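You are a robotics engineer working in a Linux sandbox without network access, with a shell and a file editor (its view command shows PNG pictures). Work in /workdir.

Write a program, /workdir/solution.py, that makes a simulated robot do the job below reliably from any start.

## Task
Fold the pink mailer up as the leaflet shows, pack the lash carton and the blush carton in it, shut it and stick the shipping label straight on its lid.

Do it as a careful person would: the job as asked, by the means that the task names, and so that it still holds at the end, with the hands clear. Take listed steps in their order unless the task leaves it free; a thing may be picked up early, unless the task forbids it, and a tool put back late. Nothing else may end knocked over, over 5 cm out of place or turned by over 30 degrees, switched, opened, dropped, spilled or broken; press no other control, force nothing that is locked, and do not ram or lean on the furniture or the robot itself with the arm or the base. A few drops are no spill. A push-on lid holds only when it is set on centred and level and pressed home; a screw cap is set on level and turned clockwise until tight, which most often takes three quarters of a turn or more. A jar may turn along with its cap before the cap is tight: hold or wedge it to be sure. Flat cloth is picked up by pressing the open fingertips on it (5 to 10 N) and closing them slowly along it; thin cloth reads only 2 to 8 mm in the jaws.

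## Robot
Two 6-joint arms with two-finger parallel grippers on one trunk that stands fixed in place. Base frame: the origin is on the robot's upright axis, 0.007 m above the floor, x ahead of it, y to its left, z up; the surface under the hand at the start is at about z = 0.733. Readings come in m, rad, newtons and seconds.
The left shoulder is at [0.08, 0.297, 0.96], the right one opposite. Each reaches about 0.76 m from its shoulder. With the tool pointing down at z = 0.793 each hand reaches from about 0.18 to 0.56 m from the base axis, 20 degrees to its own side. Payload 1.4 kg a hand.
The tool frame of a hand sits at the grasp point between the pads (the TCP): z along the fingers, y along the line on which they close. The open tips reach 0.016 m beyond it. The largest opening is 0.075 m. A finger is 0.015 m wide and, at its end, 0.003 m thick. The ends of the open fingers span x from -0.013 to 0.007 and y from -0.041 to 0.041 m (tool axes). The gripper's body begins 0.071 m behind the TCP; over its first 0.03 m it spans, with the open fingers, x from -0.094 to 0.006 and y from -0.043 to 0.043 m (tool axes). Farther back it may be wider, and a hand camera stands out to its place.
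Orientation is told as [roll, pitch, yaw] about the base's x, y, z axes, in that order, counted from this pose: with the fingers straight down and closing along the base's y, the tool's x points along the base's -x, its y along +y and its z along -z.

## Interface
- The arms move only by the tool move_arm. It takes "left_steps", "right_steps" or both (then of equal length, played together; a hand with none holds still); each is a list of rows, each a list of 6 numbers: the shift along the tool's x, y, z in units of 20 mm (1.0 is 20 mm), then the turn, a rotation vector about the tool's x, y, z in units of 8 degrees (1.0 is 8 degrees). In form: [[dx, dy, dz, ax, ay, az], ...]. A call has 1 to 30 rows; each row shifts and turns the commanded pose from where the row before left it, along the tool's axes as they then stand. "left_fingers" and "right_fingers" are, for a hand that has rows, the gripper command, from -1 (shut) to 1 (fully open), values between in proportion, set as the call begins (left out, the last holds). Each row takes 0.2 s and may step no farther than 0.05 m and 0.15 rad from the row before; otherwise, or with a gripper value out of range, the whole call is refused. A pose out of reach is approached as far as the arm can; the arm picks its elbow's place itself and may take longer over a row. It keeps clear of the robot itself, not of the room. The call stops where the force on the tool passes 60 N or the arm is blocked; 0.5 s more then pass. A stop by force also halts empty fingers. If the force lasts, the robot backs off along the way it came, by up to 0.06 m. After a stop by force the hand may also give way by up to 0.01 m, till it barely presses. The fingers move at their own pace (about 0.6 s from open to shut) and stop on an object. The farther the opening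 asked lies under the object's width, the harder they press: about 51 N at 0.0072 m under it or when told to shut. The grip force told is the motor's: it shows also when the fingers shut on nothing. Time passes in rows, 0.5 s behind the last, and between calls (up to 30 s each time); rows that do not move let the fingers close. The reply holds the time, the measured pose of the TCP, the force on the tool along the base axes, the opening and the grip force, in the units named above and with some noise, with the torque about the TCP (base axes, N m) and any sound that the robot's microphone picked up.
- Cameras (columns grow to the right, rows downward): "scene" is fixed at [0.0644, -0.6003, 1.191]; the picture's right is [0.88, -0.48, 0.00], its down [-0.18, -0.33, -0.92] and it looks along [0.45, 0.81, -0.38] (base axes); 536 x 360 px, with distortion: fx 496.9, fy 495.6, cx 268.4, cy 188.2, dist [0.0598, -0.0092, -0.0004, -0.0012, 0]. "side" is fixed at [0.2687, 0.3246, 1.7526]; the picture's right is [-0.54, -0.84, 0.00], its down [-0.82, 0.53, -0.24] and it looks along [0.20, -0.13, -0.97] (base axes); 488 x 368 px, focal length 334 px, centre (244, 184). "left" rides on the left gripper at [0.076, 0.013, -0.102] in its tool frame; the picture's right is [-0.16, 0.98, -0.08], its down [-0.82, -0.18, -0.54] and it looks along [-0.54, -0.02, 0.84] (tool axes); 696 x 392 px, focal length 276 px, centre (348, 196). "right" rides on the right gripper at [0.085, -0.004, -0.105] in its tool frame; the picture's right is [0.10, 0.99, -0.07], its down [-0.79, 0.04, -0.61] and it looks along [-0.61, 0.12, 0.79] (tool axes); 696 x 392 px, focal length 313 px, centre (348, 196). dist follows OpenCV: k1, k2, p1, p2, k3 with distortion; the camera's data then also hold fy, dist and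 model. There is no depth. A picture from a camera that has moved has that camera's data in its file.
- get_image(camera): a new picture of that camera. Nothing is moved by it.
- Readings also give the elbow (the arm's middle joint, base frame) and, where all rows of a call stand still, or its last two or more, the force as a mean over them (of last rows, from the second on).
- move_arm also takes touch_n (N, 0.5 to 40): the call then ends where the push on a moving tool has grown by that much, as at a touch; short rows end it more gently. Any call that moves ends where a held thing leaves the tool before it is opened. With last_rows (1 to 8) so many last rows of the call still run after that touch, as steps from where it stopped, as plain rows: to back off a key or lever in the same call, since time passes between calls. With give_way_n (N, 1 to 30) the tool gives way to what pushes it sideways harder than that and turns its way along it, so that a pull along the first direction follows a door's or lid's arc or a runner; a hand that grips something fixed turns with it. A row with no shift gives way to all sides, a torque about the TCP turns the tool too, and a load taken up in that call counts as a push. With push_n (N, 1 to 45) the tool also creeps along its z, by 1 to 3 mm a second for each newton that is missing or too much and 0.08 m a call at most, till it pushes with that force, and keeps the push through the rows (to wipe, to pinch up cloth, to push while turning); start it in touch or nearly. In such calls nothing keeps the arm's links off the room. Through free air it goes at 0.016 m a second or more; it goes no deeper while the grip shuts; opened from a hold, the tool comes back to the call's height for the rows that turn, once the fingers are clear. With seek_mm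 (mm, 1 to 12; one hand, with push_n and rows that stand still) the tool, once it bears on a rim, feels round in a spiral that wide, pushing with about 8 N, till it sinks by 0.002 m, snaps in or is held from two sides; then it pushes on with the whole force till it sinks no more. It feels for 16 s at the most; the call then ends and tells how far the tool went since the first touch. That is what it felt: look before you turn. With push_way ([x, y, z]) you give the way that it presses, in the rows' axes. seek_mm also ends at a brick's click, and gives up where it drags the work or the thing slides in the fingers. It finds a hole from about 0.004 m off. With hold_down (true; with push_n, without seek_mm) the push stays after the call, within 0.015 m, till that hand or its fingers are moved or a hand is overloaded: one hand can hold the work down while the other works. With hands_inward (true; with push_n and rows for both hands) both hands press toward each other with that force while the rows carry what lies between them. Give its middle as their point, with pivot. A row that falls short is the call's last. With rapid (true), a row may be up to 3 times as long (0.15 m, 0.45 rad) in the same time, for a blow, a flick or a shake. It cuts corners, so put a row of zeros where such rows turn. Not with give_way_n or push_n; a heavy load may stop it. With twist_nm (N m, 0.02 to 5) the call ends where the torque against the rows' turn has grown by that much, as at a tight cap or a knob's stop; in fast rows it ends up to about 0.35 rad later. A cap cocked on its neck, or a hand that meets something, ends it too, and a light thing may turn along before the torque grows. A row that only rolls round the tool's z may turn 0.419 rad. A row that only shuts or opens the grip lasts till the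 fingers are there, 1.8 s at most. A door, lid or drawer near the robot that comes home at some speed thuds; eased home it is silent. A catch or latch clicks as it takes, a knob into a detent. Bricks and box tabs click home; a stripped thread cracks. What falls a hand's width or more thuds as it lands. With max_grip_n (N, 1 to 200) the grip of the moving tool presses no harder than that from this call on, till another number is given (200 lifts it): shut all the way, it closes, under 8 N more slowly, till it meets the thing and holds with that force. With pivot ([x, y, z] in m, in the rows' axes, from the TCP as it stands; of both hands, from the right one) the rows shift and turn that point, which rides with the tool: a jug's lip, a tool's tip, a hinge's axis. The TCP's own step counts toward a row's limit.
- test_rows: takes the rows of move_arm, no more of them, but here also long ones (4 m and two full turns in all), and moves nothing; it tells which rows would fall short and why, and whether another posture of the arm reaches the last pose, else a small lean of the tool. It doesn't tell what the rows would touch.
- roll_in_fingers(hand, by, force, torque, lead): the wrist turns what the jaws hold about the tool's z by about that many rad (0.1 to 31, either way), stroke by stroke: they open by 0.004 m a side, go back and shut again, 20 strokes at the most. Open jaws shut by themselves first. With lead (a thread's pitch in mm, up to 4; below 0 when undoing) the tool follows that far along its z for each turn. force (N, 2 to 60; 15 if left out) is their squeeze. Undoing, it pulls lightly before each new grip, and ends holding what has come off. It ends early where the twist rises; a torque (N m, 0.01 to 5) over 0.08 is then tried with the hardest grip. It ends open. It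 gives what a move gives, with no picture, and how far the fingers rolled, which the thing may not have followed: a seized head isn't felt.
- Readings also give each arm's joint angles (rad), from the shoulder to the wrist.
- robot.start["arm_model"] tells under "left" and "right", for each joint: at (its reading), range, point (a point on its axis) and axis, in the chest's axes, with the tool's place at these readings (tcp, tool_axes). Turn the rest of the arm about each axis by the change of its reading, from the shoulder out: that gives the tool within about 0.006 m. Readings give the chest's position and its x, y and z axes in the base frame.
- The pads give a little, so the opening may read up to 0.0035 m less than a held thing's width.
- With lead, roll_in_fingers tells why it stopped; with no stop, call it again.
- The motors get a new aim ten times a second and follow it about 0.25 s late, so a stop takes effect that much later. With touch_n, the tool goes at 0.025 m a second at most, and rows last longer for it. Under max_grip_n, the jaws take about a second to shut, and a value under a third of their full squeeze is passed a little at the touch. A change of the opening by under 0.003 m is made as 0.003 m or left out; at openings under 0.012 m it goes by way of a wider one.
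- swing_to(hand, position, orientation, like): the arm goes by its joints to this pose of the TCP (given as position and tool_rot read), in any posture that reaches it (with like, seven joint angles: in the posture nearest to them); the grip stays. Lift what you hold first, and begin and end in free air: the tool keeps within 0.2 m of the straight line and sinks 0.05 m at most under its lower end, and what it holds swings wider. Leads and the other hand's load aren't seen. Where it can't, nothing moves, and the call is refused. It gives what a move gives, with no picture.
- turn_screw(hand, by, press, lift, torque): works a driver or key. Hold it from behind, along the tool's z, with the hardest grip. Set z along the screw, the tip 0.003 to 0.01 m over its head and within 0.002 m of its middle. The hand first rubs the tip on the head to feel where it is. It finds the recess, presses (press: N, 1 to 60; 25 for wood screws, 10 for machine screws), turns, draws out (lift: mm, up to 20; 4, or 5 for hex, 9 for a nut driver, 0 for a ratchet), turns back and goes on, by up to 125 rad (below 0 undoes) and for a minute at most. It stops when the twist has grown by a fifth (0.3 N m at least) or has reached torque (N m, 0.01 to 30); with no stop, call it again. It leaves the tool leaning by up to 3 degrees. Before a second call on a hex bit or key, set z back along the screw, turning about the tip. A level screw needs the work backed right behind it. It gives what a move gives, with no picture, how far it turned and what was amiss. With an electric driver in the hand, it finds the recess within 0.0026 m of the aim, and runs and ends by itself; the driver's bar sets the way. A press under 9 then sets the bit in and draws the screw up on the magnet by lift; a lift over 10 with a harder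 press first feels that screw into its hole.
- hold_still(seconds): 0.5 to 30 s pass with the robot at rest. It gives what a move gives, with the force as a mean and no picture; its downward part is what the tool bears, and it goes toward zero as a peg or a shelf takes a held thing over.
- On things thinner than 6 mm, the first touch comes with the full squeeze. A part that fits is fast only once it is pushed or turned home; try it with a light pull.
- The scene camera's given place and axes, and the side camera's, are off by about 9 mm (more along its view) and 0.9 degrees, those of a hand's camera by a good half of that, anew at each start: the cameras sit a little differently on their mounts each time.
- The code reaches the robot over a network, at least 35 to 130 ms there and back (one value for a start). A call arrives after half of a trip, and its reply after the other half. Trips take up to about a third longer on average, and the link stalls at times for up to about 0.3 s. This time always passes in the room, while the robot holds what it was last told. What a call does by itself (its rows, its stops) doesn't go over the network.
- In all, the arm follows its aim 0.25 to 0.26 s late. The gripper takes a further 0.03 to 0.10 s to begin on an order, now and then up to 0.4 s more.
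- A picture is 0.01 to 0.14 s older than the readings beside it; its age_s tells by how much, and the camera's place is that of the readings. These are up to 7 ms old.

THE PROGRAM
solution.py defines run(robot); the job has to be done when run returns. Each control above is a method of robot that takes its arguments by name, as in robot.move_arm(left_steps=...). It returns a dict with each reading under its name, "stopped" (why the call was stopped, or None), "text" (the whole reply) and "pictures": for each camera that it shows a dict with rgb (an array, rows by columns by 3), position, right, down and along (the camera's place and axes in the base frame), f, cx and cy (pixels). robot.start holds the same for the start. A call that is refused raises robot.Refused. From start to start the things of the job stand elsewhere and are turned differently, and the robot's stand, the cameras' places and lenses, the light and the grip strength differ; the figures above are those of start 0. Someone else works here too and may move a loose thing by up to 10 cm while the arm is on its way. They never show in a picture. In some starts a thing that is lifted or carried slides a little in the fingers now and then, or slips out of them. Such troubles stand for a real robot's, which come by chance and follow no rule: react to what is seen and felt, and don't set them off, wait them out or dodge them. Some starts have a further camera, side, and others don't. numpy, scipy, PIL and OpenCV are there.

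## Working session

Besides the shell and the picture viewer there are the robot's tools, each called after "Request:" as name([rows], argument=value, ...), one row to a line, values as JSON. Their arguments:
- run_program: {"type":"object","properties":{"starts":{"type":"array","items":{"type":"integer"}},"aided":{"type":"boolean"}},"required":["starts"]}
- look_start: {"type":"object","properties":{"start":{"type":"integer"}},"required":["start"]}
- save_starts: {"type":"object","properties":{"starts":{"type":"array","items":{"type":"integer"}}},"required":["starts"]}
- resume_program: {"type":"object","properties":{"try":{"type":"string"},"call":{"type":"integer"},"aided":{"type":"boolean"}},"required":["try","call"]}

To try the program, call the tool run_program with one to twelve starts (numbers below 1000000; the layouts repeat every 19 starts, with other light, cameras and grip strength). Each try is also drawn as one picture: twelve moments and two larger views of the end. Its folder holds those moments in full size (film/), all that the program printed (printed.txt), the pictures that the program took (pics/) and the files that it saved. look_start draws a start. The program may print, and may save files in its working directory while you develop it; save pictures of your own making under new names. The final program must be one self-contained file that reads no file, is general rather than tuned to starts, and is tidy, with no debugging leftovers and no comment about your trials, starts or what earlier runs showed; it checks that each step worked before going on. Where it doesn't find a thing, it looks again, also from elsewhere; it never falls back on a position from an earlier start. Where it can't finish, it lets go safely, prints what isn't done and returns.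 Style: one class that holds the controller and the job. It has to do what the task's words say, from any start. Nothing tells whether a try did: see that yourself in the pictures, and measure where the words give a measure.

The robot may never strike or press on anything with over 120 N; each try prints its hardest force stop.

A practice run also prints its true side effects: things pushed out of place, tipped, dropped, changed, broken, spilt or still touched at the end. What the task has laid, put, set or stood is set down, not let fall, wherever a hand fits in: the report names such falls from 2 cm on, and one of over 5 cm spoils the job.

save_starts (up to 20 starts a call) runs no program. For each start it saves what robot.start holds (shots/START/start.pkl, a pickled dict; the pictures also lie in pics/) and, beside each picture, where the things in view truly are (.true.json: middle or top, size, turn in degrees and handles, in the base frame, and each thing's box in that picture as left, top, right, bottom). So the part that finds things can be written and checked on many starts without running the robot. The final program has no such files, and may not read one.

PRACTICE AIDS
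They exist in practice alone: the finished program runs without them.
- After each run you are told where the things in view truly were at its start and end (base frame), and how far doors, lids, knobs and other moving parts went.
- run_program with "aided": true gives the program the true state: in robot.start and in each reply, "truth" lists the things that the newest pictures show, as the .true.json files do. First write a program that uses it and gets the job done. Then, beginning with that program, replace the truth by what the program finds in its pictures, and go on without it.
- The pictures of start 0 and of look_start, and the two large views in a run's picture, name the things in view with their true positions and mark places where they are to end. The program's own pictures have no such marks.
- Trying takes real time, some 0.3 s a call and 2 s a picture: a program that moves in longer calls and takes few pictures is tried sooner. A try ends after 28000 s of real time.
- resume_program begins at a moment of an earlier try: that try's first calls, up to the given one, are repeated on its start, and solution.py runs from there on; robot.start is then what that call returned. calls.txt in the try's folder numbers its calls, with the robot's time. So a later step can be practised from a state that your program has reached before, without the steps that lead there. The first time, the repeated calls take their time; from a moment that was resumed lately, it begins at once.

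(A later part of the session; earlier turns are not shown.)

```bash
cd /workdir && sed -n '/\] 58 /,/\] bent/p' runs/095_start200/out.txt | ./f.sh | cut -c1-120; echo; sed -n '/\] drawn/p;/\] bent/,$p' runs/095_start201/out.txt | sed -E 's/ F\[[^]]*\]//g' | cut -c1-150; python3 - <<'EOF'
import pickle,numpy as np,glob
np.set_printoptions(precision=2,suppress=True)
for f in glob.glob('/workdir/runs/09[35]_*/state_*'):
    n,t,d=pickle.load(open(f,'rb'))
    if t in('placed','ajar','front'): print(f[-40:],{h:v*57.3 for h,v in d['trim'].items()})
EOF
```

```text
[72 83.9] 58 l[ 1 -2 2] w2.0 box[-2 -1 0] -0 bw=58 lbe=41
[74 87.2] free l[ 0 -1 1] w2.0 box[-2 0 0] 0 bw=30 lbe=41
[78 91.4] drawn l[0 1 1] w2.0 box[-5 1 0] 0 bw=30 lbe=42
[79 93.9] hold r[-5 -3 2] w0.0 box[-4 2 0] 0 bw=30 lbe=42
[80 95.7] off l[-4 7 -9] w26.2 box[-4 2 0] 0 bw=23
[87 103.5] V l[-5 14 -2] w0.0 box[-1 1 0] 0 bw=23 lfe=39
[89 107.1] before l[-6 7 -3] w29.9 box[-1 1 0] 0 bw=23
[90 108.0] in l[-4 6 -1] w29.9 box[-1 1 0] 0 bw=23
[91 109.0] under l[-11 8 -5] w30.3 box[-1 1 0] 0 bw=23 lfe=29
[92 110.0] grip l[-3 8 6] w2.4 box[-1 1 0] 0 bw=23 lfe=40
[93 112.4] 50 l[-1 1 -2] w2.2 box[-1 1 0] 0 bw=23 fw=54 lfe=41
[94 115.4] over l[-2 0 -2] w2.0 box[-1 -0 2] -0 tilt1 bw=22 fw=53 lfe=42
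[96 118.0] pinch r[ 0 -2 0] w2.4 box[ 0 -2 1] -2 bw=22 fw=52 lfe=40
[97 119.6] off l[-5 4 -9] w26.2 box[ 0 -0 2] -1 tilt1 bw=22 fw=49
[98 123.9] bent r[-1 0 3] w2.4 box[-3 4 6] 0 tilt3 bw=22 fw=122 low=-12 lwt=6 BENT{'r': 7}

[83 110.6] drawn l[ 0 -2 0] w2.1 box[ 0 -3 0] 1 bw=29 lbe=42
[103 144.2] bent r[-8 1 2] w2.1 box[-9 6 5] -0 tilt3 bw=28 fw=123 lfe=20 liw=3 low=-12 lwt=6 BENT{'r': 5}
[105 149.9] by l[-4 2 -3] w71.7 box[2 2 1] -1 bw=23 fw=46 lbe=21 lfe=18 BENT{'l': 3}
[106 151.3] in l[-3 3 -6] w71.7 box[2 2 1] -1 bw=23 fw=46 lbe=21 lfe=18 BENT{'l': 2}
[107 153.2] swung l[ 2 4 -2] w26.7 r[ 1 -2 -3] w2.1 box[ 1 -5 13] -1 tilt12 bw=28 fw=58 lbe=21 llw=6
[108 154.9] swung l[ 2 0 -8] w8.1 r[-1 -3 -1] w2.1 box[ -4 -12 32] -0 tilt25 bw=28 fw=74 lbe=21 llw=13
[109 156.1] swung l[ 0 3 -5] w8.1 r[-1 -4 -2] w2.1 box[ -2 -22 49] -0 tilt40 bw=30 fw=93 lbe=21 llw=10
[110 157.4] swung l[-2 1 -6] w8.1 r[ 0 -5 0] w2.1 box[ -2 -30 59] -0 tilt51 bw=35 fw=106 lbe=21 llw=8
[111 158.4] lid l[-2 1 -6] w2.1 r[ 0 -5 0] w2.1 box[ -2 -30 59] -0 tilt50 bw=36 fw=106 lbe=21 llw=11
[112 160.4] bend (124, 0, 4.5, 1.5) l[7 0 4] w2.1 r[ 15 -3 -15] w2.1 box[ 11 -19 37] 1 tilt6 bw=120 fw=71 lbe=22 lfe=18 llw=6 low=-12
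[113 161.5] bend (130, -12, 2, 7) l[-4 14 8] w2.1 r[ -3 -13 0] w2.1 box[ -6 -15 1] 1 fw=65 lbe=20 lfe=18 llw=10 l=21
[114 162.7] bend (140, -42, 0, 13) l[-5 25 14] w2.1 r[ -3 -12 0] w2.1 box[ -6 -14 0] 1 bw=92 fw=64 lbe=20 lfe=18 llw=10 l=12
[115 164.0] bend (148, -50, 0, 26) l[-4 29 19] w2.1 r[ -3 -12 0] w2.1 box[ -6 -14 0] 1 bw=92 fw=64 lbe=20 lfe=18 llw=10 l=13
[116 173.6] held l[-3 29 19] w2.1 r[ -3 -12 0] w2.1 box[ -6 -14 0] 1 bw=92 fw=64 lbe=20 lfe=18 llw=10 l=13
[117 175.8] bend (100, -26, 0.5, 0) l[-5 9 -4] w2.1 r[ -3 -12 0] w2.1 box[ -6 -14 3] 1 tilt2 bw=70 fw=66 lbe=20 llw=10 l=4
[118 177.3] off l[ 0 4 -2] w39.9 box[ -6 -13 0] 1 bw=54 fw=64 lbe=20 llw=7 l=6
[126 184.7] seen 2% l-5 box[-0 -1 0] 0 bw=53 fw=61 lbe=20 lfe=18 llw=7 l=6
TROUBLE raise_walls:1663 a wall sprang back too far
troubled:1905 <attempt:1780 <experiment:1939 TypeError("unsupported operand type(s) for +: 'function' and 'int'")
ir/runs/095_start200/state_63_placed.pkl {'left': array([ 0.1 ,  0.42,  0.18, -0.29,  0.11,  0.11]), 'right': array([ 0.11,  0.35, -0.63,  0.28, -0.14, -0.27])}
rkdir/runs/093_start28/state_95_ajar.pkl {'left': array([ 0.52,  0.8 , -0.93,  0.28, -0.11, -0.93]), 'right': array([ 0.23,  0.13,  0.79, -0.76,  0.17, -0.33])}
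dir/runs/093_start28/state_74_placed.pkl {'left': array([ 0.17,  0.87, -1.07,  0.26,  0.  , -0.04]), 'right': array([ 0.23,  0.13,  0.79, -0.76,  0.17, -0.33])}
dir/runs/093_start28/state_109_front.pkl {'left': array([ 0.52,  0.8 , -0.93,  0.28, -0.11, -0.93]), 'right': array([ 0.23,  0.13,  0.79, -0.76,  0.17, -0.33])}
ir/runs/095_start201/state_70_placed.pkl {'left': array([ 0.13,  0.39,  0.1 , -0.15, -0.  ,  0.04]), 'right': array([ 0.22,  0.08,  0.82, -0.55, -0.45,  0.02])}
dir/runs/093_start22/state_63_placed.pkl {'left': array([-0.06,  0.47,  0.23, -0.39, -0.23, -0.01]), 'right': array([ 0.21,  0.2 ,  0.24, -0.24,  0.13, -0.38])}
rkdir/runs/093_start22/state_84_ajar.pkl {'left': array([-0.11,  0.65, -0.59, -0.17,  0.3 , -0.13]), 'right': array([ 0.21,  0.2 ,  0.24, -0.24,  0.13, -0.38])}
kdir/runs/093_start22/state_98_front.pkl {'left': array([-0.11,  0.65, -0.59, -0.17,  0.3 , -0.13]), 'right': array([ 0.21,  0.2 ,  0.24, -0.24,  0.13, -0.38])}
```

```bash
cd /workdir && cat > ed.py <<'EOF'
def sub(f,a,b,n=1):
    f='/workdir/'+(f if '/' in f else 'src/'+f+'.py'); s=open(f).read(); assert s.count(a)>=1,(f,a); assert n!=1 or s.count(a)==1,('many',f,a); open(f,'w').write(s.replace(a,b))
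EOF
python3 - <<'EOF'
from ed import sub
sub('e_fold','''        self.settle("left", within=3); status(self, "drawn", "left")
        self.hold_floor()
''','''        trim = self.trim["left"]
        self.settle("left", within=3); status(self, "drawn", "left")
        self.hold_floor()
        self.trim["left"] = trim
''')
sub('e_fold',"bend((62, 0, 0, 130, -12, 2, 7))","bend((62, 0, 0, 130, -12, O('p1',2), O('p2',7)))")
EOF
./b.sh 99; sed -n 97,125p rep.py | cut -c1-260; DROP=' F\[.*?\]|\|.*| w[\d.]+| (fw|llw|lfe|rbe|lwt|liw)=-?\d+|bend \(.*?\)' W=250 python3 sw.py placed 'bend \(1[23]|held' n=9 k=1 crease=0.65,0.9 muc=0.45,0.8,1.1
```

```text
    def play(s,t,to=None):
        m,d=s.m,s.d; n=int(round(t/.02)); a=dict(s.cmd); f=np.zeros(6)
        for k in range(n):
            for i,h in enumerate(S.SIDE):
                if to and h in to: s.cmd[h]=a[h]+(to[h]-a[h])*(k+1)/n
                d.ctrl[8*i:8*i+6]+=(s.cmd[h]-d.ctrl[8*i:8*i+6])*.2; d.ctrl[8*i+6:8*i+8]+=np.clip((s.grip[h] if s.grip[h]>.01 else -5)/2e3-d.ctrl[8*i+6],-.00125,.00125)
            q=d.qpos[s.q]; s.peak=np.maximum(s.peak,q); s.relax+=(q>s.peak-.1)*(q>1)*(1-s.relax)*.02/4
            if q[1]>139.5*D and s.relax[1]>.8 and s.peak[1]<160*D: s.peak[1]=165*D; s.neg=s.neg+np.array([-.7*('back ear' in k) for k in s.names])
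            s.neg=np.maximum(np.minimum(s.neg,(q+13*D)*.6),np.minimum(0,(q-16*D)*.6)); pk=np.maximum(s.peak,13*D-s.neg/.6); s.rest=(s.peak-13*D)*(.47+.09*s.relax)+s.neg; m.dof_frictionloss[m.jnt_dofadr[s.j]]=.13*s.My; m.dof_solimp[m.jnt_dofadr[s.j],:2]=.999; m
            for h in S.SIDE:
                a1,a2=s.names.index(h+' top'),s.names.index(h+' inner'); H=h[0].upper()
                if q[a1]+q[a2]>165*D and min(q[:2])>78*D and 5+max([0]+[v for k_,v in s.touch.items() if k_.startswith((H+'.fin',H+'.tip',H+'.sli')) and k_.endswith((h+' inner',h+' top'))])>13: s.relax[a1]=s.relax[a2]=9
            if all(s.relax[s.names.index(h+' top')]>2 for h in S.SIDE): s.relax[:2]=9
            lk=s.relax>2; m.qpos_spring[s.q[lk]]=90*D; m.jnt_stiffness[s.j[lk]]=3; s.relax[lk]=9; m.jnt_stiffness[s.j[:2][lk[:2]]]=10
            mujoco.mj_step(m,d,10)
            if k%5==4 or k==0:
                pads={}
                for i in range(d.ncon):
                    a1,b1=sorted(s.gn[x] for x in d.contact.geom[i])
                    if a1[1]=='.':
                        mujoco.mj_contactForce(m,d,i,f); key=a1+'>'+b1; h='left' if a1[0]=='L' else 'right'
                        if a1[2:]=='pad' and b1 in S.PANELS and f[0]>1: pads.setdefault((h,b1),set()).add(max(d.contact.geom[i]))
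                        if not(b1 in S.PANELS and d.eq_active[m.equality(f'{h}>{b1}').id]): s.touch[key]=max(s.touch.get(key,0),f[0])
                for h in S.SIDE:
                    for p in S.PANELS:
                        e=m.equality(f'{h}>{p}').id
                        if s.grip[h]>.01: d.eq_active[e]=0
                        elif len(pads.get((h,p),()))==2 and not d.eq_active[e] and d.actuator_force[8*(h=='right')+6]<-24 and d.qpos[s.qa[h]+6]<.0016:
                            G=S.invert(s.frame(h))@s.frame(p); m.eq_data[e,:10]=np.r_[0,0,0,G[:3,3]/1e3,np.roll(S.Rotation.from_matrix(G[:3,:3]).as_quat(),1)]; d.eq_active[e]=1
0.65 0.45 :: l[4 -5 0] r[6 -3 -7] box[7 -20 36] 2 tilt3 bw=127 lbe=11 low=-4 l=-3 ; l[-2 -3 -3] r[-4 -5 2] box[-5 -5 -0] 1 bw=128 lbe=5 l=-10 ; held l[-3 -4 -5] r[-4 -3 2] box[-5 -3 -0] 1 bw=148 lbe=-52 l=-51
0.65 0.8 :: l[5 -5 2] r[9 -5 -11] box[10 -21 35] 1 tilt5 bw=122 lbe=21 low=-9 ; l[-4 8 6] r[-5 -11 2] box[-7 -13 -0] 2 bw=105 lbe=19 l=16 ; held l[-4 21 21] r[-5 -7 2] box[-6 -8 -0] 1 bw=105 lbe=18 ; l[10 -4 12] r[11 13 -3] box[15 -1 29] -2 tilt14 bw
0.65 1.1 :: l[2 0 3] r[0 -3 -5] box[-2 -21 38] 0 tilt6 bw=128 lbe=14 low=-6 ; l[-1 2 4] r[-3 -9 -2] box[-6 -11 0] 1 bw=114 lbe=10 l=5 ; held l[1 -7 -4] r[-2 -6 -2] box[-5 -8 -0] 1 bw=148 lbe=-52 l=-52
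0.9 0.45 :: l[7 -5 3] r[11 -6 -13] box[12 -23 34] 2 tilt6 bw=119 lbe=17 low=-5 ; l[-2 2 3] r[-4 -6 2] box[-5 -7 -0] 1 bw=118 lbe=8 ; held l[-1 -2 2] r[-5 -5 2] box[-5 -5 -0] 0 bw=141 lbe=-6 l=-43
0.9 0.8 :: l[6 -4 3] r[10 -5 -10] box[10 -22 36] 2 tilt5 bw=120 lbe=19 low=-6 ; l[-6 7 6] r[-4 -10 2] box[-6 -12 0] 2 bw=107 lbe=17 l=12 ; held l[-2 1 2] r[-3 -1 2] box[-3 -1 -0] 1 bw=139 l=-41
0.9 1.1 :: l[7 -5 5] r[13 -7 -14] box[14 -25 36] 2 tilt9 bw=115 lbe=18 low=-4 ; l[-5 6 4] r[-4 -13 2] box[-6 -14 0] 2 bw=107 lbe=17 l=12 ; held l[-5 21 19] r[-5 -10 2] box[-5 -11 -0] 1 bw=102 lbe=17 ; l[12 -4 12] r[15 4 -11] box[17 -11 27] -1 tilt9 b
```

```bash
cd /workdir && python3 - <<'EOF'
from ed import sub
sub('e_fold',"bend((62, 0, 0, 130, -12, O('p1',2), O('p2',7)))","bend((62, 0, 0, O('b1',130), O('l1',-12), O('p1',2), O('p2',7)))")
sub('e_fold',"bend((62, 0, 0, 140, -42, 0, 13))","bend((62, 0, 0, 140, -42, O('p3',0), O('p4',13)))")
EOF
./b.sh 99; export DROP=' F\[.*?\]|\|.*| w[\d.]+| (fw|llw|lfe|rbe|lwt|liw|low)=-?\d+|bend \(.*?\)|box\[.*?\] -?\d+| r\[.*?\]'; for o in "p1=4.5 p2=7 p3=2" "p1=5.5 p2=10 p3=3 p4=16" "p1=5 p2=12 p3=2 p4=18 b1=135 l1=-25"; do echo "## $o"; W=250 python3 sw.py placed 'bend \(13|bend \(140|held' n=9 k=1 fails=1 crease=0.5,0.9 muc=0.45,0.8,1.1 $o | cut -d';' -f1-3; done
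```

```text
## p1=4.5 p2=7 p3=2
0.5 0.45 :: l[-2 -7 -7] tilt1 bw=137 l=-21 ; l[-1 -1 -1] bw=138 l=-40 ; held l[-1 -1 -3] bw=149 lbe=-52 l=-51
0.5 0.8 :: l[-2 -7 -7] tilt1 bw=137 l=-20 ; l[-3 -2 -1] bw=139 l=-41 ; held l[-3 -4 -3] bw=149 lbe=-52 l=-52
0.5 1.1 :: l[-3 10 8] bw=108 lbe=19 l=14 ; l[-4 18 17] bw=105 lbe=18 ; held l[-4 -1 5] bw=141 lbe=-4 l=-43
0.9 0.45 :: l[-2 -3 -2] bw=127 lbe=4 l=-9 ; l[-1 11 11] bw=117 lbe=8 l=-15 ; held l[-2 -2 2] bw=141 lbe=-6 l=-44
0.9 0.8 :: l[-6 7 6] bw=112 lbe=16 l=8 ; l[-6 18 13] bw=108 lbe=15 l=-4 ; held l[-2 2 2] bw=139 l=-40
0.9 1.1 :: l[-5 5 4] bw=110 lbe=17 l=10 ; l[-6 13 12] bw=106 lbe=16 l=-4 ; held l[-6 18 18] bw=107 lbe=15 l=-4
## p1=5.5 p2=10 p3=3 p4=16
0.5 0.45 :: l[-2 -9 -7] tilt1 bw=138 l=-22 ; l[-2 -2 -1] bw=139 l=-41 ; held l[-2 -2 -3] bw=149 lbe=-52 l=-52
0.5 0.8 :: l[-3 -8 -8] bw=138 l=-22 ; l[-3 -1 -1] bw=139 l=-41 ; held l[-3 -3 -3] bw=149 lbe=-52 l=-52
0.5 1.1 :: l[-3 10 8] bw=108 lbe=18 l=14 ; l[-4 17 17] bw=106 lbe=17 ; held l[-4 -1 4] bw=141 lbe=-4 l=-43
0.9 0.45 :: l[-2 -9 -8] tilt1 bw=136 l=-20 ; l[-2 -4 -3] bw=138 l=-41 ; held l[-2 -2 2] bw=141 lbe=-6 l=-44
0.9 0.8 :: l[-6 5 6] bw=111 lbe=16 l=8 ; l[-6 17 13] bw=109 lbe=15 l=-5 ; held l[-2 1 2] bw=139 l=-41
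0.9 1.1 :: l[-5 5 4] bw=109 lbe=17 l=10 ; l[-6 11 11] bw=107 lbe=16 l=-5 ; held l[-6 16 18] bw=107 lbe=15 l=-5
## p1=5 p2=12 p3=2 p4=18 b1=135 l1=-25
0.5 0.45 :: l[-2 -9 -5] tilt1 bw=139 l=-31 ; l[-2 -6 -1] bw=139 l=-43 ; held l[-3 -5 -2] bw=148 lbe=-52 l=-52
0.5 0.8 :: l[-3 -7 -5] tilt1 bw=139 l=-30 ; l[-3 -3 -1] bw=139 l=-42 ; held l[-3 -4 -3] bw=149 lbe=-52 l=-52
0.5 1.1 :: l[-3 12 12] bw=106 lbe=18 l=9 ; l[-3 14 17] bw=106 lbe=18 ; held l[-4 14 21] bw=114 lbe=11 l=-12
0.9 0.45 :: l[-2 -10 -6] tilt1 bw=138 l=-30 ; l[-2 -7 -3] bw=139 l=-42 ; held l[-2 -4 1] bw=142 lbe=-7 l=-45
0.9 0.8 :: l[-6 8 10] bw=107 lbe=16 l=5 ; l[-6 14 14] bw=108 lbe=15 l=-5 ; held l[-2 1 2] bw=139 l=-41
0.9 1.1 :: l[-5 6 8] bw=107 lbe=17 l=5 ; l[-6 9 12] bw=106 lbe=16 l=-5 ; held l[-6 15 19] bw=106 lbe=16 l=-4
```

```bash
cd /workdir && for f in runs/0[5-9]*/out.txt; do grep -q "\] held.*bw=1[2-9]" $f && { echo -n "$(echo $f | cut -d/ -f2): "; grep -A2 "\] held.*bw=1[2-9]" $f | grep -oE "held|off|bw=[0-9]+|lbe=-?[0-9]+" | tr '\n' ' '; echo; }; done | tail -20
```

```text
090_start22: held bw=126 lbe=12 bw=78 lbe=16 bw=75 lbe=16 
090_start26: held bw=125 lbe=10 bw=77 lbe=17 bw=76 lbe=17 
091_start22: held bw=149 lbe=-28 held bw=152 lbe=-41 held bw=160 lbe=-66 held bw=162 lbe=-75 held lbe=-76 bw=103 lbe=-41 
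093_start22: held bw=162 lbe=-77 bw=102 lbe=-40 off bw=91 lbe=-40 
```

```bash
cd /workdir && python3 - <<'EOF'
from ed import sub
sub('e_fold',"wall(front, (0, pull, -3))","wall(front, (0, pull, -3), at=(-70, -56.5, O('az',0)))")
sub('e_fold',"bend((62, 0, 0, 148, -50, 0, 26))","bend((62, 0, 0, 148, -50, O('p5',0), 26))")
EOF
./b.sh 99; export DROP=' F\[.*?\]|\|.*| w[\d.]+| (llw|lfe|rbe|lwt|liw|low)=-?\d+|bend \(.*?\)| r\[.*?\]'; for o in "p1=9 p2=5 p3=6" "p1=12 p2=7 p3=8 p4=13 p5=3" "p1=9 p2=7 p3=9 p4=13 p5=3 az=20"; do echo "## $o"; W=280 python3 sw.py placed 'bend \(13|bend \(140|held' n=9 k=1 fails=1 crease=0.5,0.9 muc=0.45,0.8,1.1 $o | cut -d';' -f1-3; done
```

```text
## p1=9 p2=5 p3=6
0.5 0.45 :: l[-4 -8 -7] box[-6 1 3] 3 tilt2 bw=138 fw=60 l=-22 ; l[-3 -1 -1] box[-6 2 1] 2 tilt1 bw=139 fw=61 l=-41 ; held l[-3 -2 -3] box[-7 0 -0] 1 bw=149 fw=62 lbe=-52 l=-52
0.5 0.8 :: l[-5 -7 -7] box[-5 3 2] 3 tilt1 bw=138 fw=60 l=-21 ; l[-4 -1 -1] box[-6 2 -0] 2 bw=139 fw=61 l=-41 ; held l[-3 -4 -3] box[-9 -3 -0] 1 bw=149 fw=62 lbe=-52 l=-52
0.5 1.1 :: l[-5 9 9] box[-8 6 7] 2 bw=120 fw=60 lbe=18 ; l[-4 18 15] box[-8 5 1] 1 bw=114 fw=61 lbe=15 l=-9 ; held l[-4 0 -3] box[-7 2 -0] 1 bw=149 fw=61 lbe=-52 l=-51
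0.9 0.45 :: l[-4 -7 -6] box[-5 -1 2] 3 tilt1 bw=134 fw=61 l=-18 ; l[-3 -3 -2] box[-6 -0 0] 3 bw=138 fw=61 l=-40 ; held l[-2 -2 2] box[-6 -5 -0] 1 bw=141 fw=63 lbe=-6 l=-44
0.9 0.8 :: l[-6 5 5] box[-8 0 3] 3 bw=119 fw=61 lbe=16 ; l[-5 14 11] box[-4 5 1] 2 tilt1 bw=119 fw=61 lbe=13 l=-16 ; held l[-2 2 2] box[-3 1 -0] 1 bw=140 fw=61 lbe=-4 l=-41
0.9 1.1 :: l[-7 5 3] box[-8 -2 3] 3 bw=117 fw=62 lbe=16 l=3 ; l[-8 14 10] box[-8 -2 0] 3 bw=112 fw=62 lbe=14 l=-9 ; held l[-6 -2 -1] box[-7 -3 -0] 3 bw=140 fw=62 lbe=-3 l=-43
## p1=12 p2=7 p3=8 p4=13 p5=3
0.5 0.45 :: l[-5 -10 -7] box[-6 2 4] 4 tilt3 bw=139 fw=60 l=-24 ; l[-4 -3 -1] box[-7 2 1] 3 tilt1 bw=139 fw=61 l=-42 ; held l[-3 -3 -3] box[-7 0 -0] 2 bw=149 fw=61 lbe=-52 l=-52
0.5 0.8 :: l[-5 -9 -8] box[-5 3 3] 4 tilt2 bw=139 fw=60 l=-23 ; l[-5 -3 -1] box[-6 1 0] 3 bw=139 fw=61 l=-42 ; held l[-3 -1 -4] box[-8 4 -0] 2 bw=150 fw=60 lbe=-52 l=-52
0.5 1.1 :: l[-5 6 7] box[-9 9 9] 2 bw=126 fw=59 lbe=17 l=-5 ; l[-4 8 9] box[-9 9 5] 1 tilt1 bw=132 fw=60 lbe=12 l=-30 ; held l[-4 -1 -3] box[-8 3 -0] 2 bw=149 fw=61 lbe=-52 l=-52
0.9 0.45 :: l[-5 -11 -9] box[-6 -0 3] 5 tilt2 bw=138 fw=60 l=-23 ; l[-4 -4 -3] box[-7 -0 0] 4 bw=138 fw=61 l=-41 ; held l[-4 -3 1] box[-6 -3 -0] 2 bw=143 fw=62 lbe=-10 l=-46
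0.9 0.8 :: l[-7 2 3] box[-7 3 4] 3 tilt1 bw=126 fw=61 lbe=15 l=-7 ; l[-7 -4 -3] box[-5 1 -0] 4 bw=138 fw=61 l=-42 ; held l[-4 -2 0] box[-6 -1 -0] 3 bw=142 fw=61 lbe=-8 l=-45
0.9 1.1 :: l[-7 3 3] box[-9 0 5] 4 bw=121 fw=61 lbe=15 ; l[-8 11 9] box[-8 0 1] 3 bw=117 fw=61 lbe=13 l=-15 ; held l[-6 -2 -1] box[-7 -2 -0] 3 bw=141 fw=61 lbe=-5 l=-44
## p1=9 p2=7 p3=9 p4=13 p5=3 az=20
0.5 0.45 :: l[-3 -9 -7] box[-5 -0 3] 3 tilt2 bw=138 fw=61 l=-23 ; l[-3 -3 -1] box[-6 2 1] 3 tilt1 bw=139 fw=61 l=-41 ; held l[-3 -3 -3] box[-7 0 -0] 2 bw=149 fw=62 lbe=-52 l=-52
0.5 0.8 :: l[-4 -8 -7] box[-5 1 2] 3 tilt1 bw=138 fw=61 l=-22 ; l[-5 -3 -2] box[-7 2 0] 3 bw=140 fw=61 l=-42 ; held l[-3 -1 -4] box[-8 3 -0] 2 bw=150 fw=61 lbe=-52 l=-52
0.5 1.1 :: l[-4 8 8] box[-8 2 5] 1 bw=117 fw=61 lbe=18 l=5 ; l[-3 14 15] box[-8 3 1] 2 tilt1 bw=117 fw=62 lbe=15 l=-14 ; held l[-4 -3 -3] box[-7 0 -0] 2 bw=149 fw=61 lbe=-52 l=-52
0.9 0.45 :: l[-3 -9 -8] box[-5 -1 2] 3 tilt1 bw=137 fw=61 l=-21 ; l[-3 -5 -3] box[-5 -1 0] 3 bw=138 fw=62 l=-41 ; held l[-3 -3 1] box[-5 -3 -0] 2 bw=142 fw=62 lbe=-9 l=-45
0.9 0.8 :: l[-7 4 4] box[-7 -0 2] 2 tilt1 bw=121 fw=62 lbe=16 ; l[-7 -5 -4] box[-5 0 -0] 4 bw=138 fw=61 l=-42 ; held l[-4 -3 0] box[-6 -2 -0] 3 bw=142 fw=61 lbe=-8 l=-45
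0.9 1.1 :: l[-6 5 3] box[-8 -6 2] 3 bw=115 fw=63 lbe=16 l=5 ; l[-7 10 10] box[-8 -5 1] 3 bw=114 fw=62 lbe=14 l=-13 ; held l[-6 -5 -2] box[-7 -5 -0] 3 bw=142 fw=62 lbe=-6 l=-45
```

```bash
cd /workdir && python3 - <<'EOF'
from ed import sub
sub('e_fold',"O('az',0)","0")
sub('e_fold',"""        bend((62, 0, 0, 148, -50, O('p5',0), 26))
        self.note(self.robot.hold_still(seconds=9)); status(self, "held", "left", "right")
""","""        for press in (26, 32):
            bend((62, 0, 0, 148, -50, 3, press))
            self.note(self.robot.hold_still(seconds=9)); status(self, "held", "left", "right")
            if self.lag("left")[2] < -8:
                break
""")
sub('e_fold',"O('b1',130), O('l1',-12), O('p1',2), O('p2',7)","130, -12, 11, 6")
sub('e_fold',"O('p3',0), O('p4',13)","8, 13")
EOF
./b.sh 99
```

```text
(no output)
```

Request:
run_program(starts=[200,201], aided=true)

```text
start 200: the program ran to its end; ended at 461 s after 321 calls; force stops 0; side effects: none; picture: runs/096_start200/film.png
truly, at the start (base frame, m): pink mailer middle [0.301, 0.164, 0.749], turned -108.0 degrees; lash carton middle [0.575, 0.371, 0.756], turned 18.0 degrees; pink mailer inside top [0.305, 0.163, 0.751], turned -108.0 degrees; blush carton middle [0.356, 0.461, 0.757], turned -146.0 degrees; shipping label middle [0.512, -0.244, 0.823], turned -78.0 degrees; pink mailer right wall top middle [0.25, 0.007, 0.749], turned to 0.0 degrees (shut 90.0, open 0.0); pink mailer right outer wall middle [0.26, 0.04, 0.749], turned to -0.0 degrees (shut 90.0, open 0.0); pink mailer right inner wall middle [0.239, -0.025, 0.749], turned to 0.0 degrees (shut 90.0, open 0.0); pink mailer left inner wall middle [0.363, 0.353, 0.749], turned to 0.0 degrees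 (shut 90.0, open 0.0); pink mailer right back ear middle [0.346, 0.023, 0.749], turned to 0.0 degrees (shut 90.0, open 0.0); pink mailer left wall top middle [0.352, 0.321, 0.749], turned to 0.0 degrees (shut 90.0, open 0.0); pink mailer left outer wall middle [0.341, 0.288, 0.749], turned to -0.0 degrees (shut 90.0, open 0.0); pink mailer left front ear middle [0.256, 0.305, 0.749], turned to -0.0 degrees (shut 90.0, open 0.0); pink mailer right front ear middle [0.181, 0.077, 0.749], turned to -0.0 degrees (shut 90.0, open 0.0); pink mailer right lid wing middle [0.433, 0.005, 0.749], turned to 0.0 degrees (shut 90.0, open 0.0); pink mailer back wall middle [0.385, 0.137, 0.749], turned to -0.0 degrees (shut 90.0, open 0.0)
truly, at the end (base frame, m): pink mailer middle [0.426, 0.152, 0.749], turned -93.0 degrees; lash carton middle [0.564, 0.475, 0.756], turned 20.0 degrees; pink mailer inside top [0.43, 0.151, 0.751], turned -93.0 degrees; blush carton middle [0.356, 0.461, 0.757], turned -146.0 degrees; shipping label middle [0.512, -0.244, 0.823], turned -78.0 degrees; pink mailer right inner wall middle [0.419, -0.002, 0.801], turned to 45.1 degrees (shut 90.0, open 0.0); pink mailer right wall top middle [0.419, -0.009, 0.768], turned to 46.3 degrees (shut 90.0, open 0.0); pink mailer right lid wing middle [0.52, 0.037, 0.853], turned to -0.0 degrees (shut 90.0, open 0.0); pink mailer left front ear middle [0.369, 0.273, 0.78], turned to 16.8 degrees (shut 90.0, open 0.0); pink mailer left inner wall middle [0.435, 0.35, 0.751], turned to 0.9 degrees (shut 90.0, open 0.0); pink mailer left lid wing middle [0.527, 0.257, 0.855], turned to 6.3 degrees (shut 90.0, open 0.0); pink mailer left wall top middle [0.433, 0.316, 0.75], turned to 0.8 degrees (shut 90.0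, open 0.0); pink mailer right front ear middle [0.375, 0.054, 0.787], turned to 79.3 degrees (shut 90.0, open 0.0); pink mailer right outer wall middle [0.421, 0.023, 0.757], turned to 14.5 degrees (shut 90.0, open 0.0); pink mailer left outer wall middle [0.432, 0.281, 0.749], turned to 0.3 degrees (shut 90.0, open 0.0); pink mailer right back ear middle [0.456, 0.053, 0.781], turned to 85.1 degrees (shut 90.0, open 0.0)
truly, parts that move: pink mailer right wall top turns from 90 (shut) to 0 (open) degrees: 0 at the start, 0 to 98.4 on the way, 46.3 at the end; pink mailer right outer wall turns from 90 (shut) to 0 (open) degrees: -0 at the start, -0 to 90.4 on the way, 14.5 at the end; pink mailer right inner wall turns from 90 (shut) to 0 (open) degrees: 0 at the start, -0.1 to 97.3 on the way, 45.1 at the end; pink mailer left inner wall turns from 90 (shut) to 0 (open) degrees: 0 at the start, 0 to 3.1 on the way, 0.9 at the end; pink mailer right back ear turns from 90 (shut) to 0 (open) degrees: 0 at the start, -43.1 to 165.1 on the way, 85.1 at the end; pink mailer left wall top turns from 90 (shut) to 0 (open) degrees: 0 at the start, 0 to 6.2 on the way, 0.8 at the end; pink mailer left outer wall turns from 90 (shut) to 0 (open) degrees: -0 at the start, -11.9 to 1.1 on the way, 0.3 at the end; pink mailer left front ear turns from 90 (shut) to 0 (open) degrees: -0 at the start, -0 to 40.9 on the way, 16.8 at the end
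Trouble while folding the right side: the inner wall did not lock.
Trouble while folding the right side: the inner wall did not lock.
Trouble while folding the right side: the outer wall stayed down.
Trouble while folding the right side: the outer wall stayed down.

start 201: the program ran to its end; ended at 518 s after 356 calls; force stops 0; side effects: order box front is still touched; picture: runs/096_start201/film.png
truly, at the start (base frame, m): pink mailer middle [0.342, 0.224, 0.747], turned -103.0 degrees; lash carton middle [0.593, 0.473, 0.754], turned 39.0 degrees; pink mailer inside top [0.346, 0.223, 0.749], turned -103.0 degrees; blush carton middle [0.294, 0.443, 0.754], turned 48.0 degrees; shipping label middle [0.499, -0.273, 0.821], turned -63.0 degrees; pink mailer right inner wall middle [0.299, 0.03, 0.747], turned to 0.0 degrees (shut 90.0, open 0.0); pink mailer left wall top middle [0.378, 0.385, 0.747], turned to 0.0 degrees (shut 90.0, open 0.0); pink mailer right wall top middle [0.306, 0.063, 0.747], turned to 0.0 degrees (shut 90.0, open 0.0); pink mailer left inner wall middle [0.385, 0.419, 0.747], turned to 0.0 degrees (shut 90.0, open 0.0); pink mailer left outer wall middle [0.37, 0.351, 0.747], turned to -0.0 degrees (shut 90.0, open 0.0); pink mailer left front ear middle [0.284, 0.36, 0.747], turned to -0.0 degrees (shut 90.0, open 0.0); pink mailer right outer wall middle [0.314, 0.097, 0.747], turned to -0.0 degrees (shut 90.0, open 0.0); pink mailer right front ear middle [0.231, 0.126, 0.747], turned to -0.0 degrees (shut 90.0, open 0.0); pink mailer right back ear middle [0.401, 0.088, 0.747], turned to 0.0 degrees (shut 90.0, open 0.0); pink mailer left back ear middle [0.453, 0.323, 0.747], turned to 0.0 degrees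 (shut 90.0, open 0.0); pink mailer front wall middle [0.256, 0.243, 0.747], turned to 0.0 degrees (shut 90.0, open 0.0)
truly, at the end (base frame, m): pink mailer middle [0.414, 0.143, 0.747], turned -85.0 degrees; lash carton middle [0.593, 0.473, 0.754], turned 39.0 degrees; pink mailer inside top [0.418, 0.143, 0.749], turned -85.0 degrees; blush carton middle [0.305, 0.537, 0.754], turned 135.0 degrees; shipping label middle [0.499, -0.273, 0.821], turned -63.0 degrees; pink mailer left front ear middle [0.356, 0.257, 0.777], turned to 15.5 degrees (shut 90.0, open 0.0); pink mailer front wall middle [0.36, 0.138, 0.778], turned to 94.5 degrees (shut 90.0, open 0.0); pink mailer left outer wall middle [0.402, 0.272, 0.747], turned to 0.2 degrees (shut 90.0, open 0.0); pink mailer left wall top middle [0.399, 0.307, 0.747], turned to 0.6 degrees (shut 90.0, open 0.0); pink mailer back wall middle [0.475, 0.148, 0.778], turned to 80.9 degrees (shut 90.0, open 0.0); pink mailer left back ear middle [0.48, 0.264, 0.775], turned to -37.1 degrees (shut 90.0, open 0.0); pink mailer left inner wall middle [0.396, 0.341, 0.748], turned to 0.7 degrees (shut 90.0, open 0.0); pink mailer right front ear middle [0.384, 0.023, 0.776], turned to 31.7 degrees (shut 90.0, open 0.0); pink mailer right inner wall middle [0.432, -0.056, 0.748], turned to 0.1 degrees (shut 90.0, open 0.0); pink mailer right wall top middle [0.429, -0.021, 0.747], turned to 0.8 degrees (shut 90.0, open 0.0); pink mailer left lid wing middle [0.509, 0.262, 0.849], turned to 4.6 degrees (shut 90.0, open 0.0)
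truly, parts that move: pink mailer right inner wall turns from 90 (shut) to 0 (open) degrees: 0 at the start, 0 to 0.1 on the way, 0.1 at the end; pink mailer left wall top turns from 90 (shut) to 0 (open) degrees: 0 at the start, 0 to 7.9 on the way, 0.6 at the end; pink mailer right wall top turns from 90 (shut) to 0 (open) degrees: 0 at the start, 0 to 1.3 on the way, 0.8 at the end; pink mailer left inner wall turns from 90 (shut) to 0 (open) degrees: 0 at the start, 0 to 2.7 on the way, 0.7 at the end; pink mailer left outer wall turns from 90 (shut) to 0 (open) degrees: -0 at the start, -11.2 to 0.2 on the way, 0.2 at the end; pink mailer left front ear turns from 90 (shut) to 0 (open) degrees: -0 at the start, -0 to 41.2 on the way, 15.5 at the end; pink mailer right outer wall turns from 90 (shut) to 0 (open) degrees: -0 at the start, -0.6 to 2.3 on the way, -0 at the end; pink mailer right front ear turns from 90 (shut) to 0 (open) degrees: -0 at the start, -2.5 to 34.5 on the way, 31.7 at the end
Trouble while raising the front and back walls: a move fell short (stopped in row 3 (left hand): the arm was blocked; the commanded pose is now the measured one).
Trouble while folding the right side: an ear sprang back too far.
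Trouble while folding the right side: an ear sprang back too far.
Trouble while folding the right side: an ear sprang back too far.
Trouble while folding the right side: an ear sprang back too far.
```

```bash
cd /workdir && ./last.sh | ./g.sh 'held'
```

```text
## runs/096_start200 == 32 cal
[48 49.3] seen 2% box[1 0 0] 0 
[59 61.7] seen 2% box[-2 -1 0] 0  == 59 placed
[79 93.2] seen 2% box[-1 0 0] 0 bw=23 lbe=21
[105 150.6] held l[ 5 -20 -21] w2.2 r[16 0 -1] w2.4 box[ 3 -8 0] 8 bw=162 fw=61 lbe=-78 lfe=17 llw=3 l=-69
[115 161.1] seen 1% box[-1 -1 0] -0 bw=89 fw=60 lbe=-43 lfe=17 llw=6 l=-33 rbe=-43 == 115 walls
[125 174.1] seen 2% box[-2 1 0] 4 bw=88 fw=92 lbe=-43 lfe=17 llw=6 l=-33 rbe=-43
[135 192.6] seen 3% box[-1 1 0] -0 bw=82 fw=91 lbe=-43 lfe=17 llw=6 l=-33 rbe=85
[145 206.4] seen 2% box[-2 -1 0] -0 bw=82 fw=92 lbe=-43 lfe=17 llw=6 l=-33 rbe=85 rfe=81
[163 237.6] seen 2% box[-1 1 0] 0 bw=86 fw=91 lbe=-40 lfe=17 llw=6 l=-33 rbe=85 row=44
[185 266.7] seen 3% box[-0 -2 0] -0 bw=86 fw=90 lbe=-40 lfe=17 llw=6 l=-33 rbe=85 riw=57 row=51 rwt=54
TROUBLE build_side:1689 the inner wall did not lock
[198 282.5] seen 2% rfe+8 box[ 1 -1 0] 0 bw=86 fw=65 lbe=-39 lfe=17 llw=6 l=-33 rbe=85 rfe=80 riw=56 row=50 rwt=54
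[208 297.1] seen 2% box[-2 1 0] 0 bw=86 fw=90 lbe=-39 lfe=17 llw=6 l=-33 rbe=85 riw=56 row=50 rwt=54
[231 330.8] seen 3% box[-3 -0 0] 0 bw=90 fw=90 lbe=-39 lfe=17 llw=6 l=-33 rbe=85 rfe=81 riw=55 row=14 rwt=52
TROUBLE build_side:1689 the inner wall did not lock
[244 346.5] seen 2% t-5 lbe+4 box[ 0 -1 0] 0 bw=88 fw=65 lbe=-39 lfe=17 llw=6 l=-35 rbe=85 rfe=80 riw=55 row=15 rwt=52
[254 361.2] seen 2% box[-3 1 0] 1 bw=87 fw=91 lbe=-39 lfe=17 llw=6 l=-35 rbe=85 rfe=80 riw=55 row=15 rwt=52
[272 390.8] seen 3% box[-2 1 0] -0 bw=86 fw=91 lbe=-36 lfe=17 llw=6 l=-36 rbe=85 rfe=80 riw=45 row=12 rwt=44
TROUBLE build_side:1685 the outer wall stayed down
[285 403.9] seen 2% t-4 lbe+4 box[ 0 -1 0] -0 bw=85 fw=65 lbe=-36 lfe=17 llw=6 l=-36 rbe=85 rfe=80 riw=45 row=14 rwt=44
[295 418.6] seen 3% box[-3 1 0] 0 bw=85 fw=91 lbe=-36 lfe=17 llw=6 l=-36 rbe=85 rfe=80 riw=45 row=14 rwt=44
[313 448.1] seen 2% box[-3 1 0] 0 bw=86 fw=90 lbe=-34 lfe=17 llw=6 l=-37 rbe=85 rfe=79 riw=45 row=13 rwt=46
TROUBLE build_side:1685 the outer wall stayed down
FAILED rside
## runs/096_start201 == 32 cal
[50 55.9] seen 2% box[2 1 0] 0 
[63 70.6] seen 1% box[-1 -2 0] -0  == 63 placed
[84 104.4] seen 2% lbe+4 box[-0 -1 0] 0 bw=27 lbe=21
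TROUBLE bend:1283 <raise_back_wall:1289 <raise_walls:1665 a move fell short (stopped in row 3 (left hand): the arm was blocked; the commanded pose is now the measured one
[122 165.8] seen 1% l-6 box[-1 -1 0] -0 bw=56 fw=62 lbe=16 lfe=17 llw=3
[137 213.6] held l[-19 -34 -44] w2.1 r[ 2 -5 -1] w2.7 box[-15 -16 0] 11 fw=62 lbe=-72 lfe=15 llw=5 l=-72
[147 224.0] seen 2% box[-2 -1 0] -0 bw=90 fw=61 lbe=-39 lfe=15 llw=5 l=-35 rbe=-39 == 147 walls
[157 237.6] seen 3% box[-1 1 0] 9 bw=85 fw=95 lbe=-39 lfe=15 llw=5 l=-35 rbe=-39
[167 256.6] seen 3% box[-1 1 0] -1 bw=81 fw=95 lbe=-39 lfe=15 llw=5 l=-36
[177 271.2] seen 3% rfe+4 box[-3 0 0] -0 bw=81 fw=95 lbe=-39 lfe=15 llw=5 l=-36 rfe=26
[187 285.7] seen 3% box[-2 1 0] -0 bw=81 fw=95 lbe=-39 lfe=15 llw=5 l=-36 rfe=26
[197 300.2] seen 3% rfe+4 box[-2 2 0] -0 bw=81 fw=95 lbe=-39 lfe=15 llw=5 l=-36 rfe=27
TROUBLE build_side:1679 an ear sprang back too far
[210 313.9] seen 2% t-5 box[ 1 -1 0] -0 bw=81 fw=66 lbe=-39 lfe=15 llw=5 l=-36 rfe=12
[220 328.9] seen 3% box[-2 -1 0] 4 bw=81 fw=95 lbe=-39 lfe=15 llw=5 l=-36 rfe=12
[230 342.8] seen 3% box[-1 0 0] -1 bw=81 fw=95 lbe=-39 lfe=15 llw=5 l=-36 rfe=27
[240 357.3] seen 3% box[0 1 0] -0 bw=81 fw=95 lbe=-39 lfe=15 llw=5 l=-36 rfe=28
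[250 371.8] seen 3% rfe+4 box[0 0 0] -0 bw=81 fw=95 lbe=-39 lfe=15 llw=5 l=-36 rfe=28
TROUBLE build_side:1679 an ear sprang back too far
[263 385.5] seen 2% t-5 box[ 1 -0 0] 0 bw=81 fw=66 lbe=-39 lfe=15 llw=5 l=-37 rfe=13
[273 400.2] seen 3% box[-2 -1 0] 4 bw=81 fw=94 lbe=-38 lfe=15 llw=5 l=-37 rfe=13
[283 414.4] seen 3% rfe+4 box[-0 1 0] -0 bw=81 fw=95 lbe=-38 lfe=15 llw=5 l=-37 rfe=28
[293 429.5] seen 3% rfe+4 box[-1 1 0] -0 bw=81 fw=95 lbe=-38 lfe=15 llw=5 l=-37 rfe=29
[303 444.3] seen 3% rfe+4 box[-0 -0 0] -0 bw=81 fw=95 lbe=-38 lfe=15 llw=5 l=-37 rfe=31
TROUBLE build_side:1679 an ear sprang back too far
[316 458.6] seen 2% t-5 rbe+4 box[ 1 -0 0] -0 bw=81 fw=64 lbe=-38 lfe=15 llw=5 l=-37 rfe=14
[326 473.7] seen 3% box[-1 -1 0] 4 bw=81 fw=94 lbe=-37 lfe=15 llw=5 l=-37 rfe=14
[336 487.8] seen 3% box[-1 1 0] -0 bw=81 fw=95 lbe=-37 lfe=16 llw=5 l=-37 rfe=16
[346 502.1] seen 3% box[-2 0 0] -1 bw=81 fw=95 lbe=-37 lfe=16 llw=5 l=-37 rfe=32
[356 516.9] seen 2% box[-0 0 0] -0 bw=81 fw=94 lbe=-37 lfe=16 llw=5 l=-37 rfe=32
TROUBLE build_side:1679 an ear sprang back too far
```

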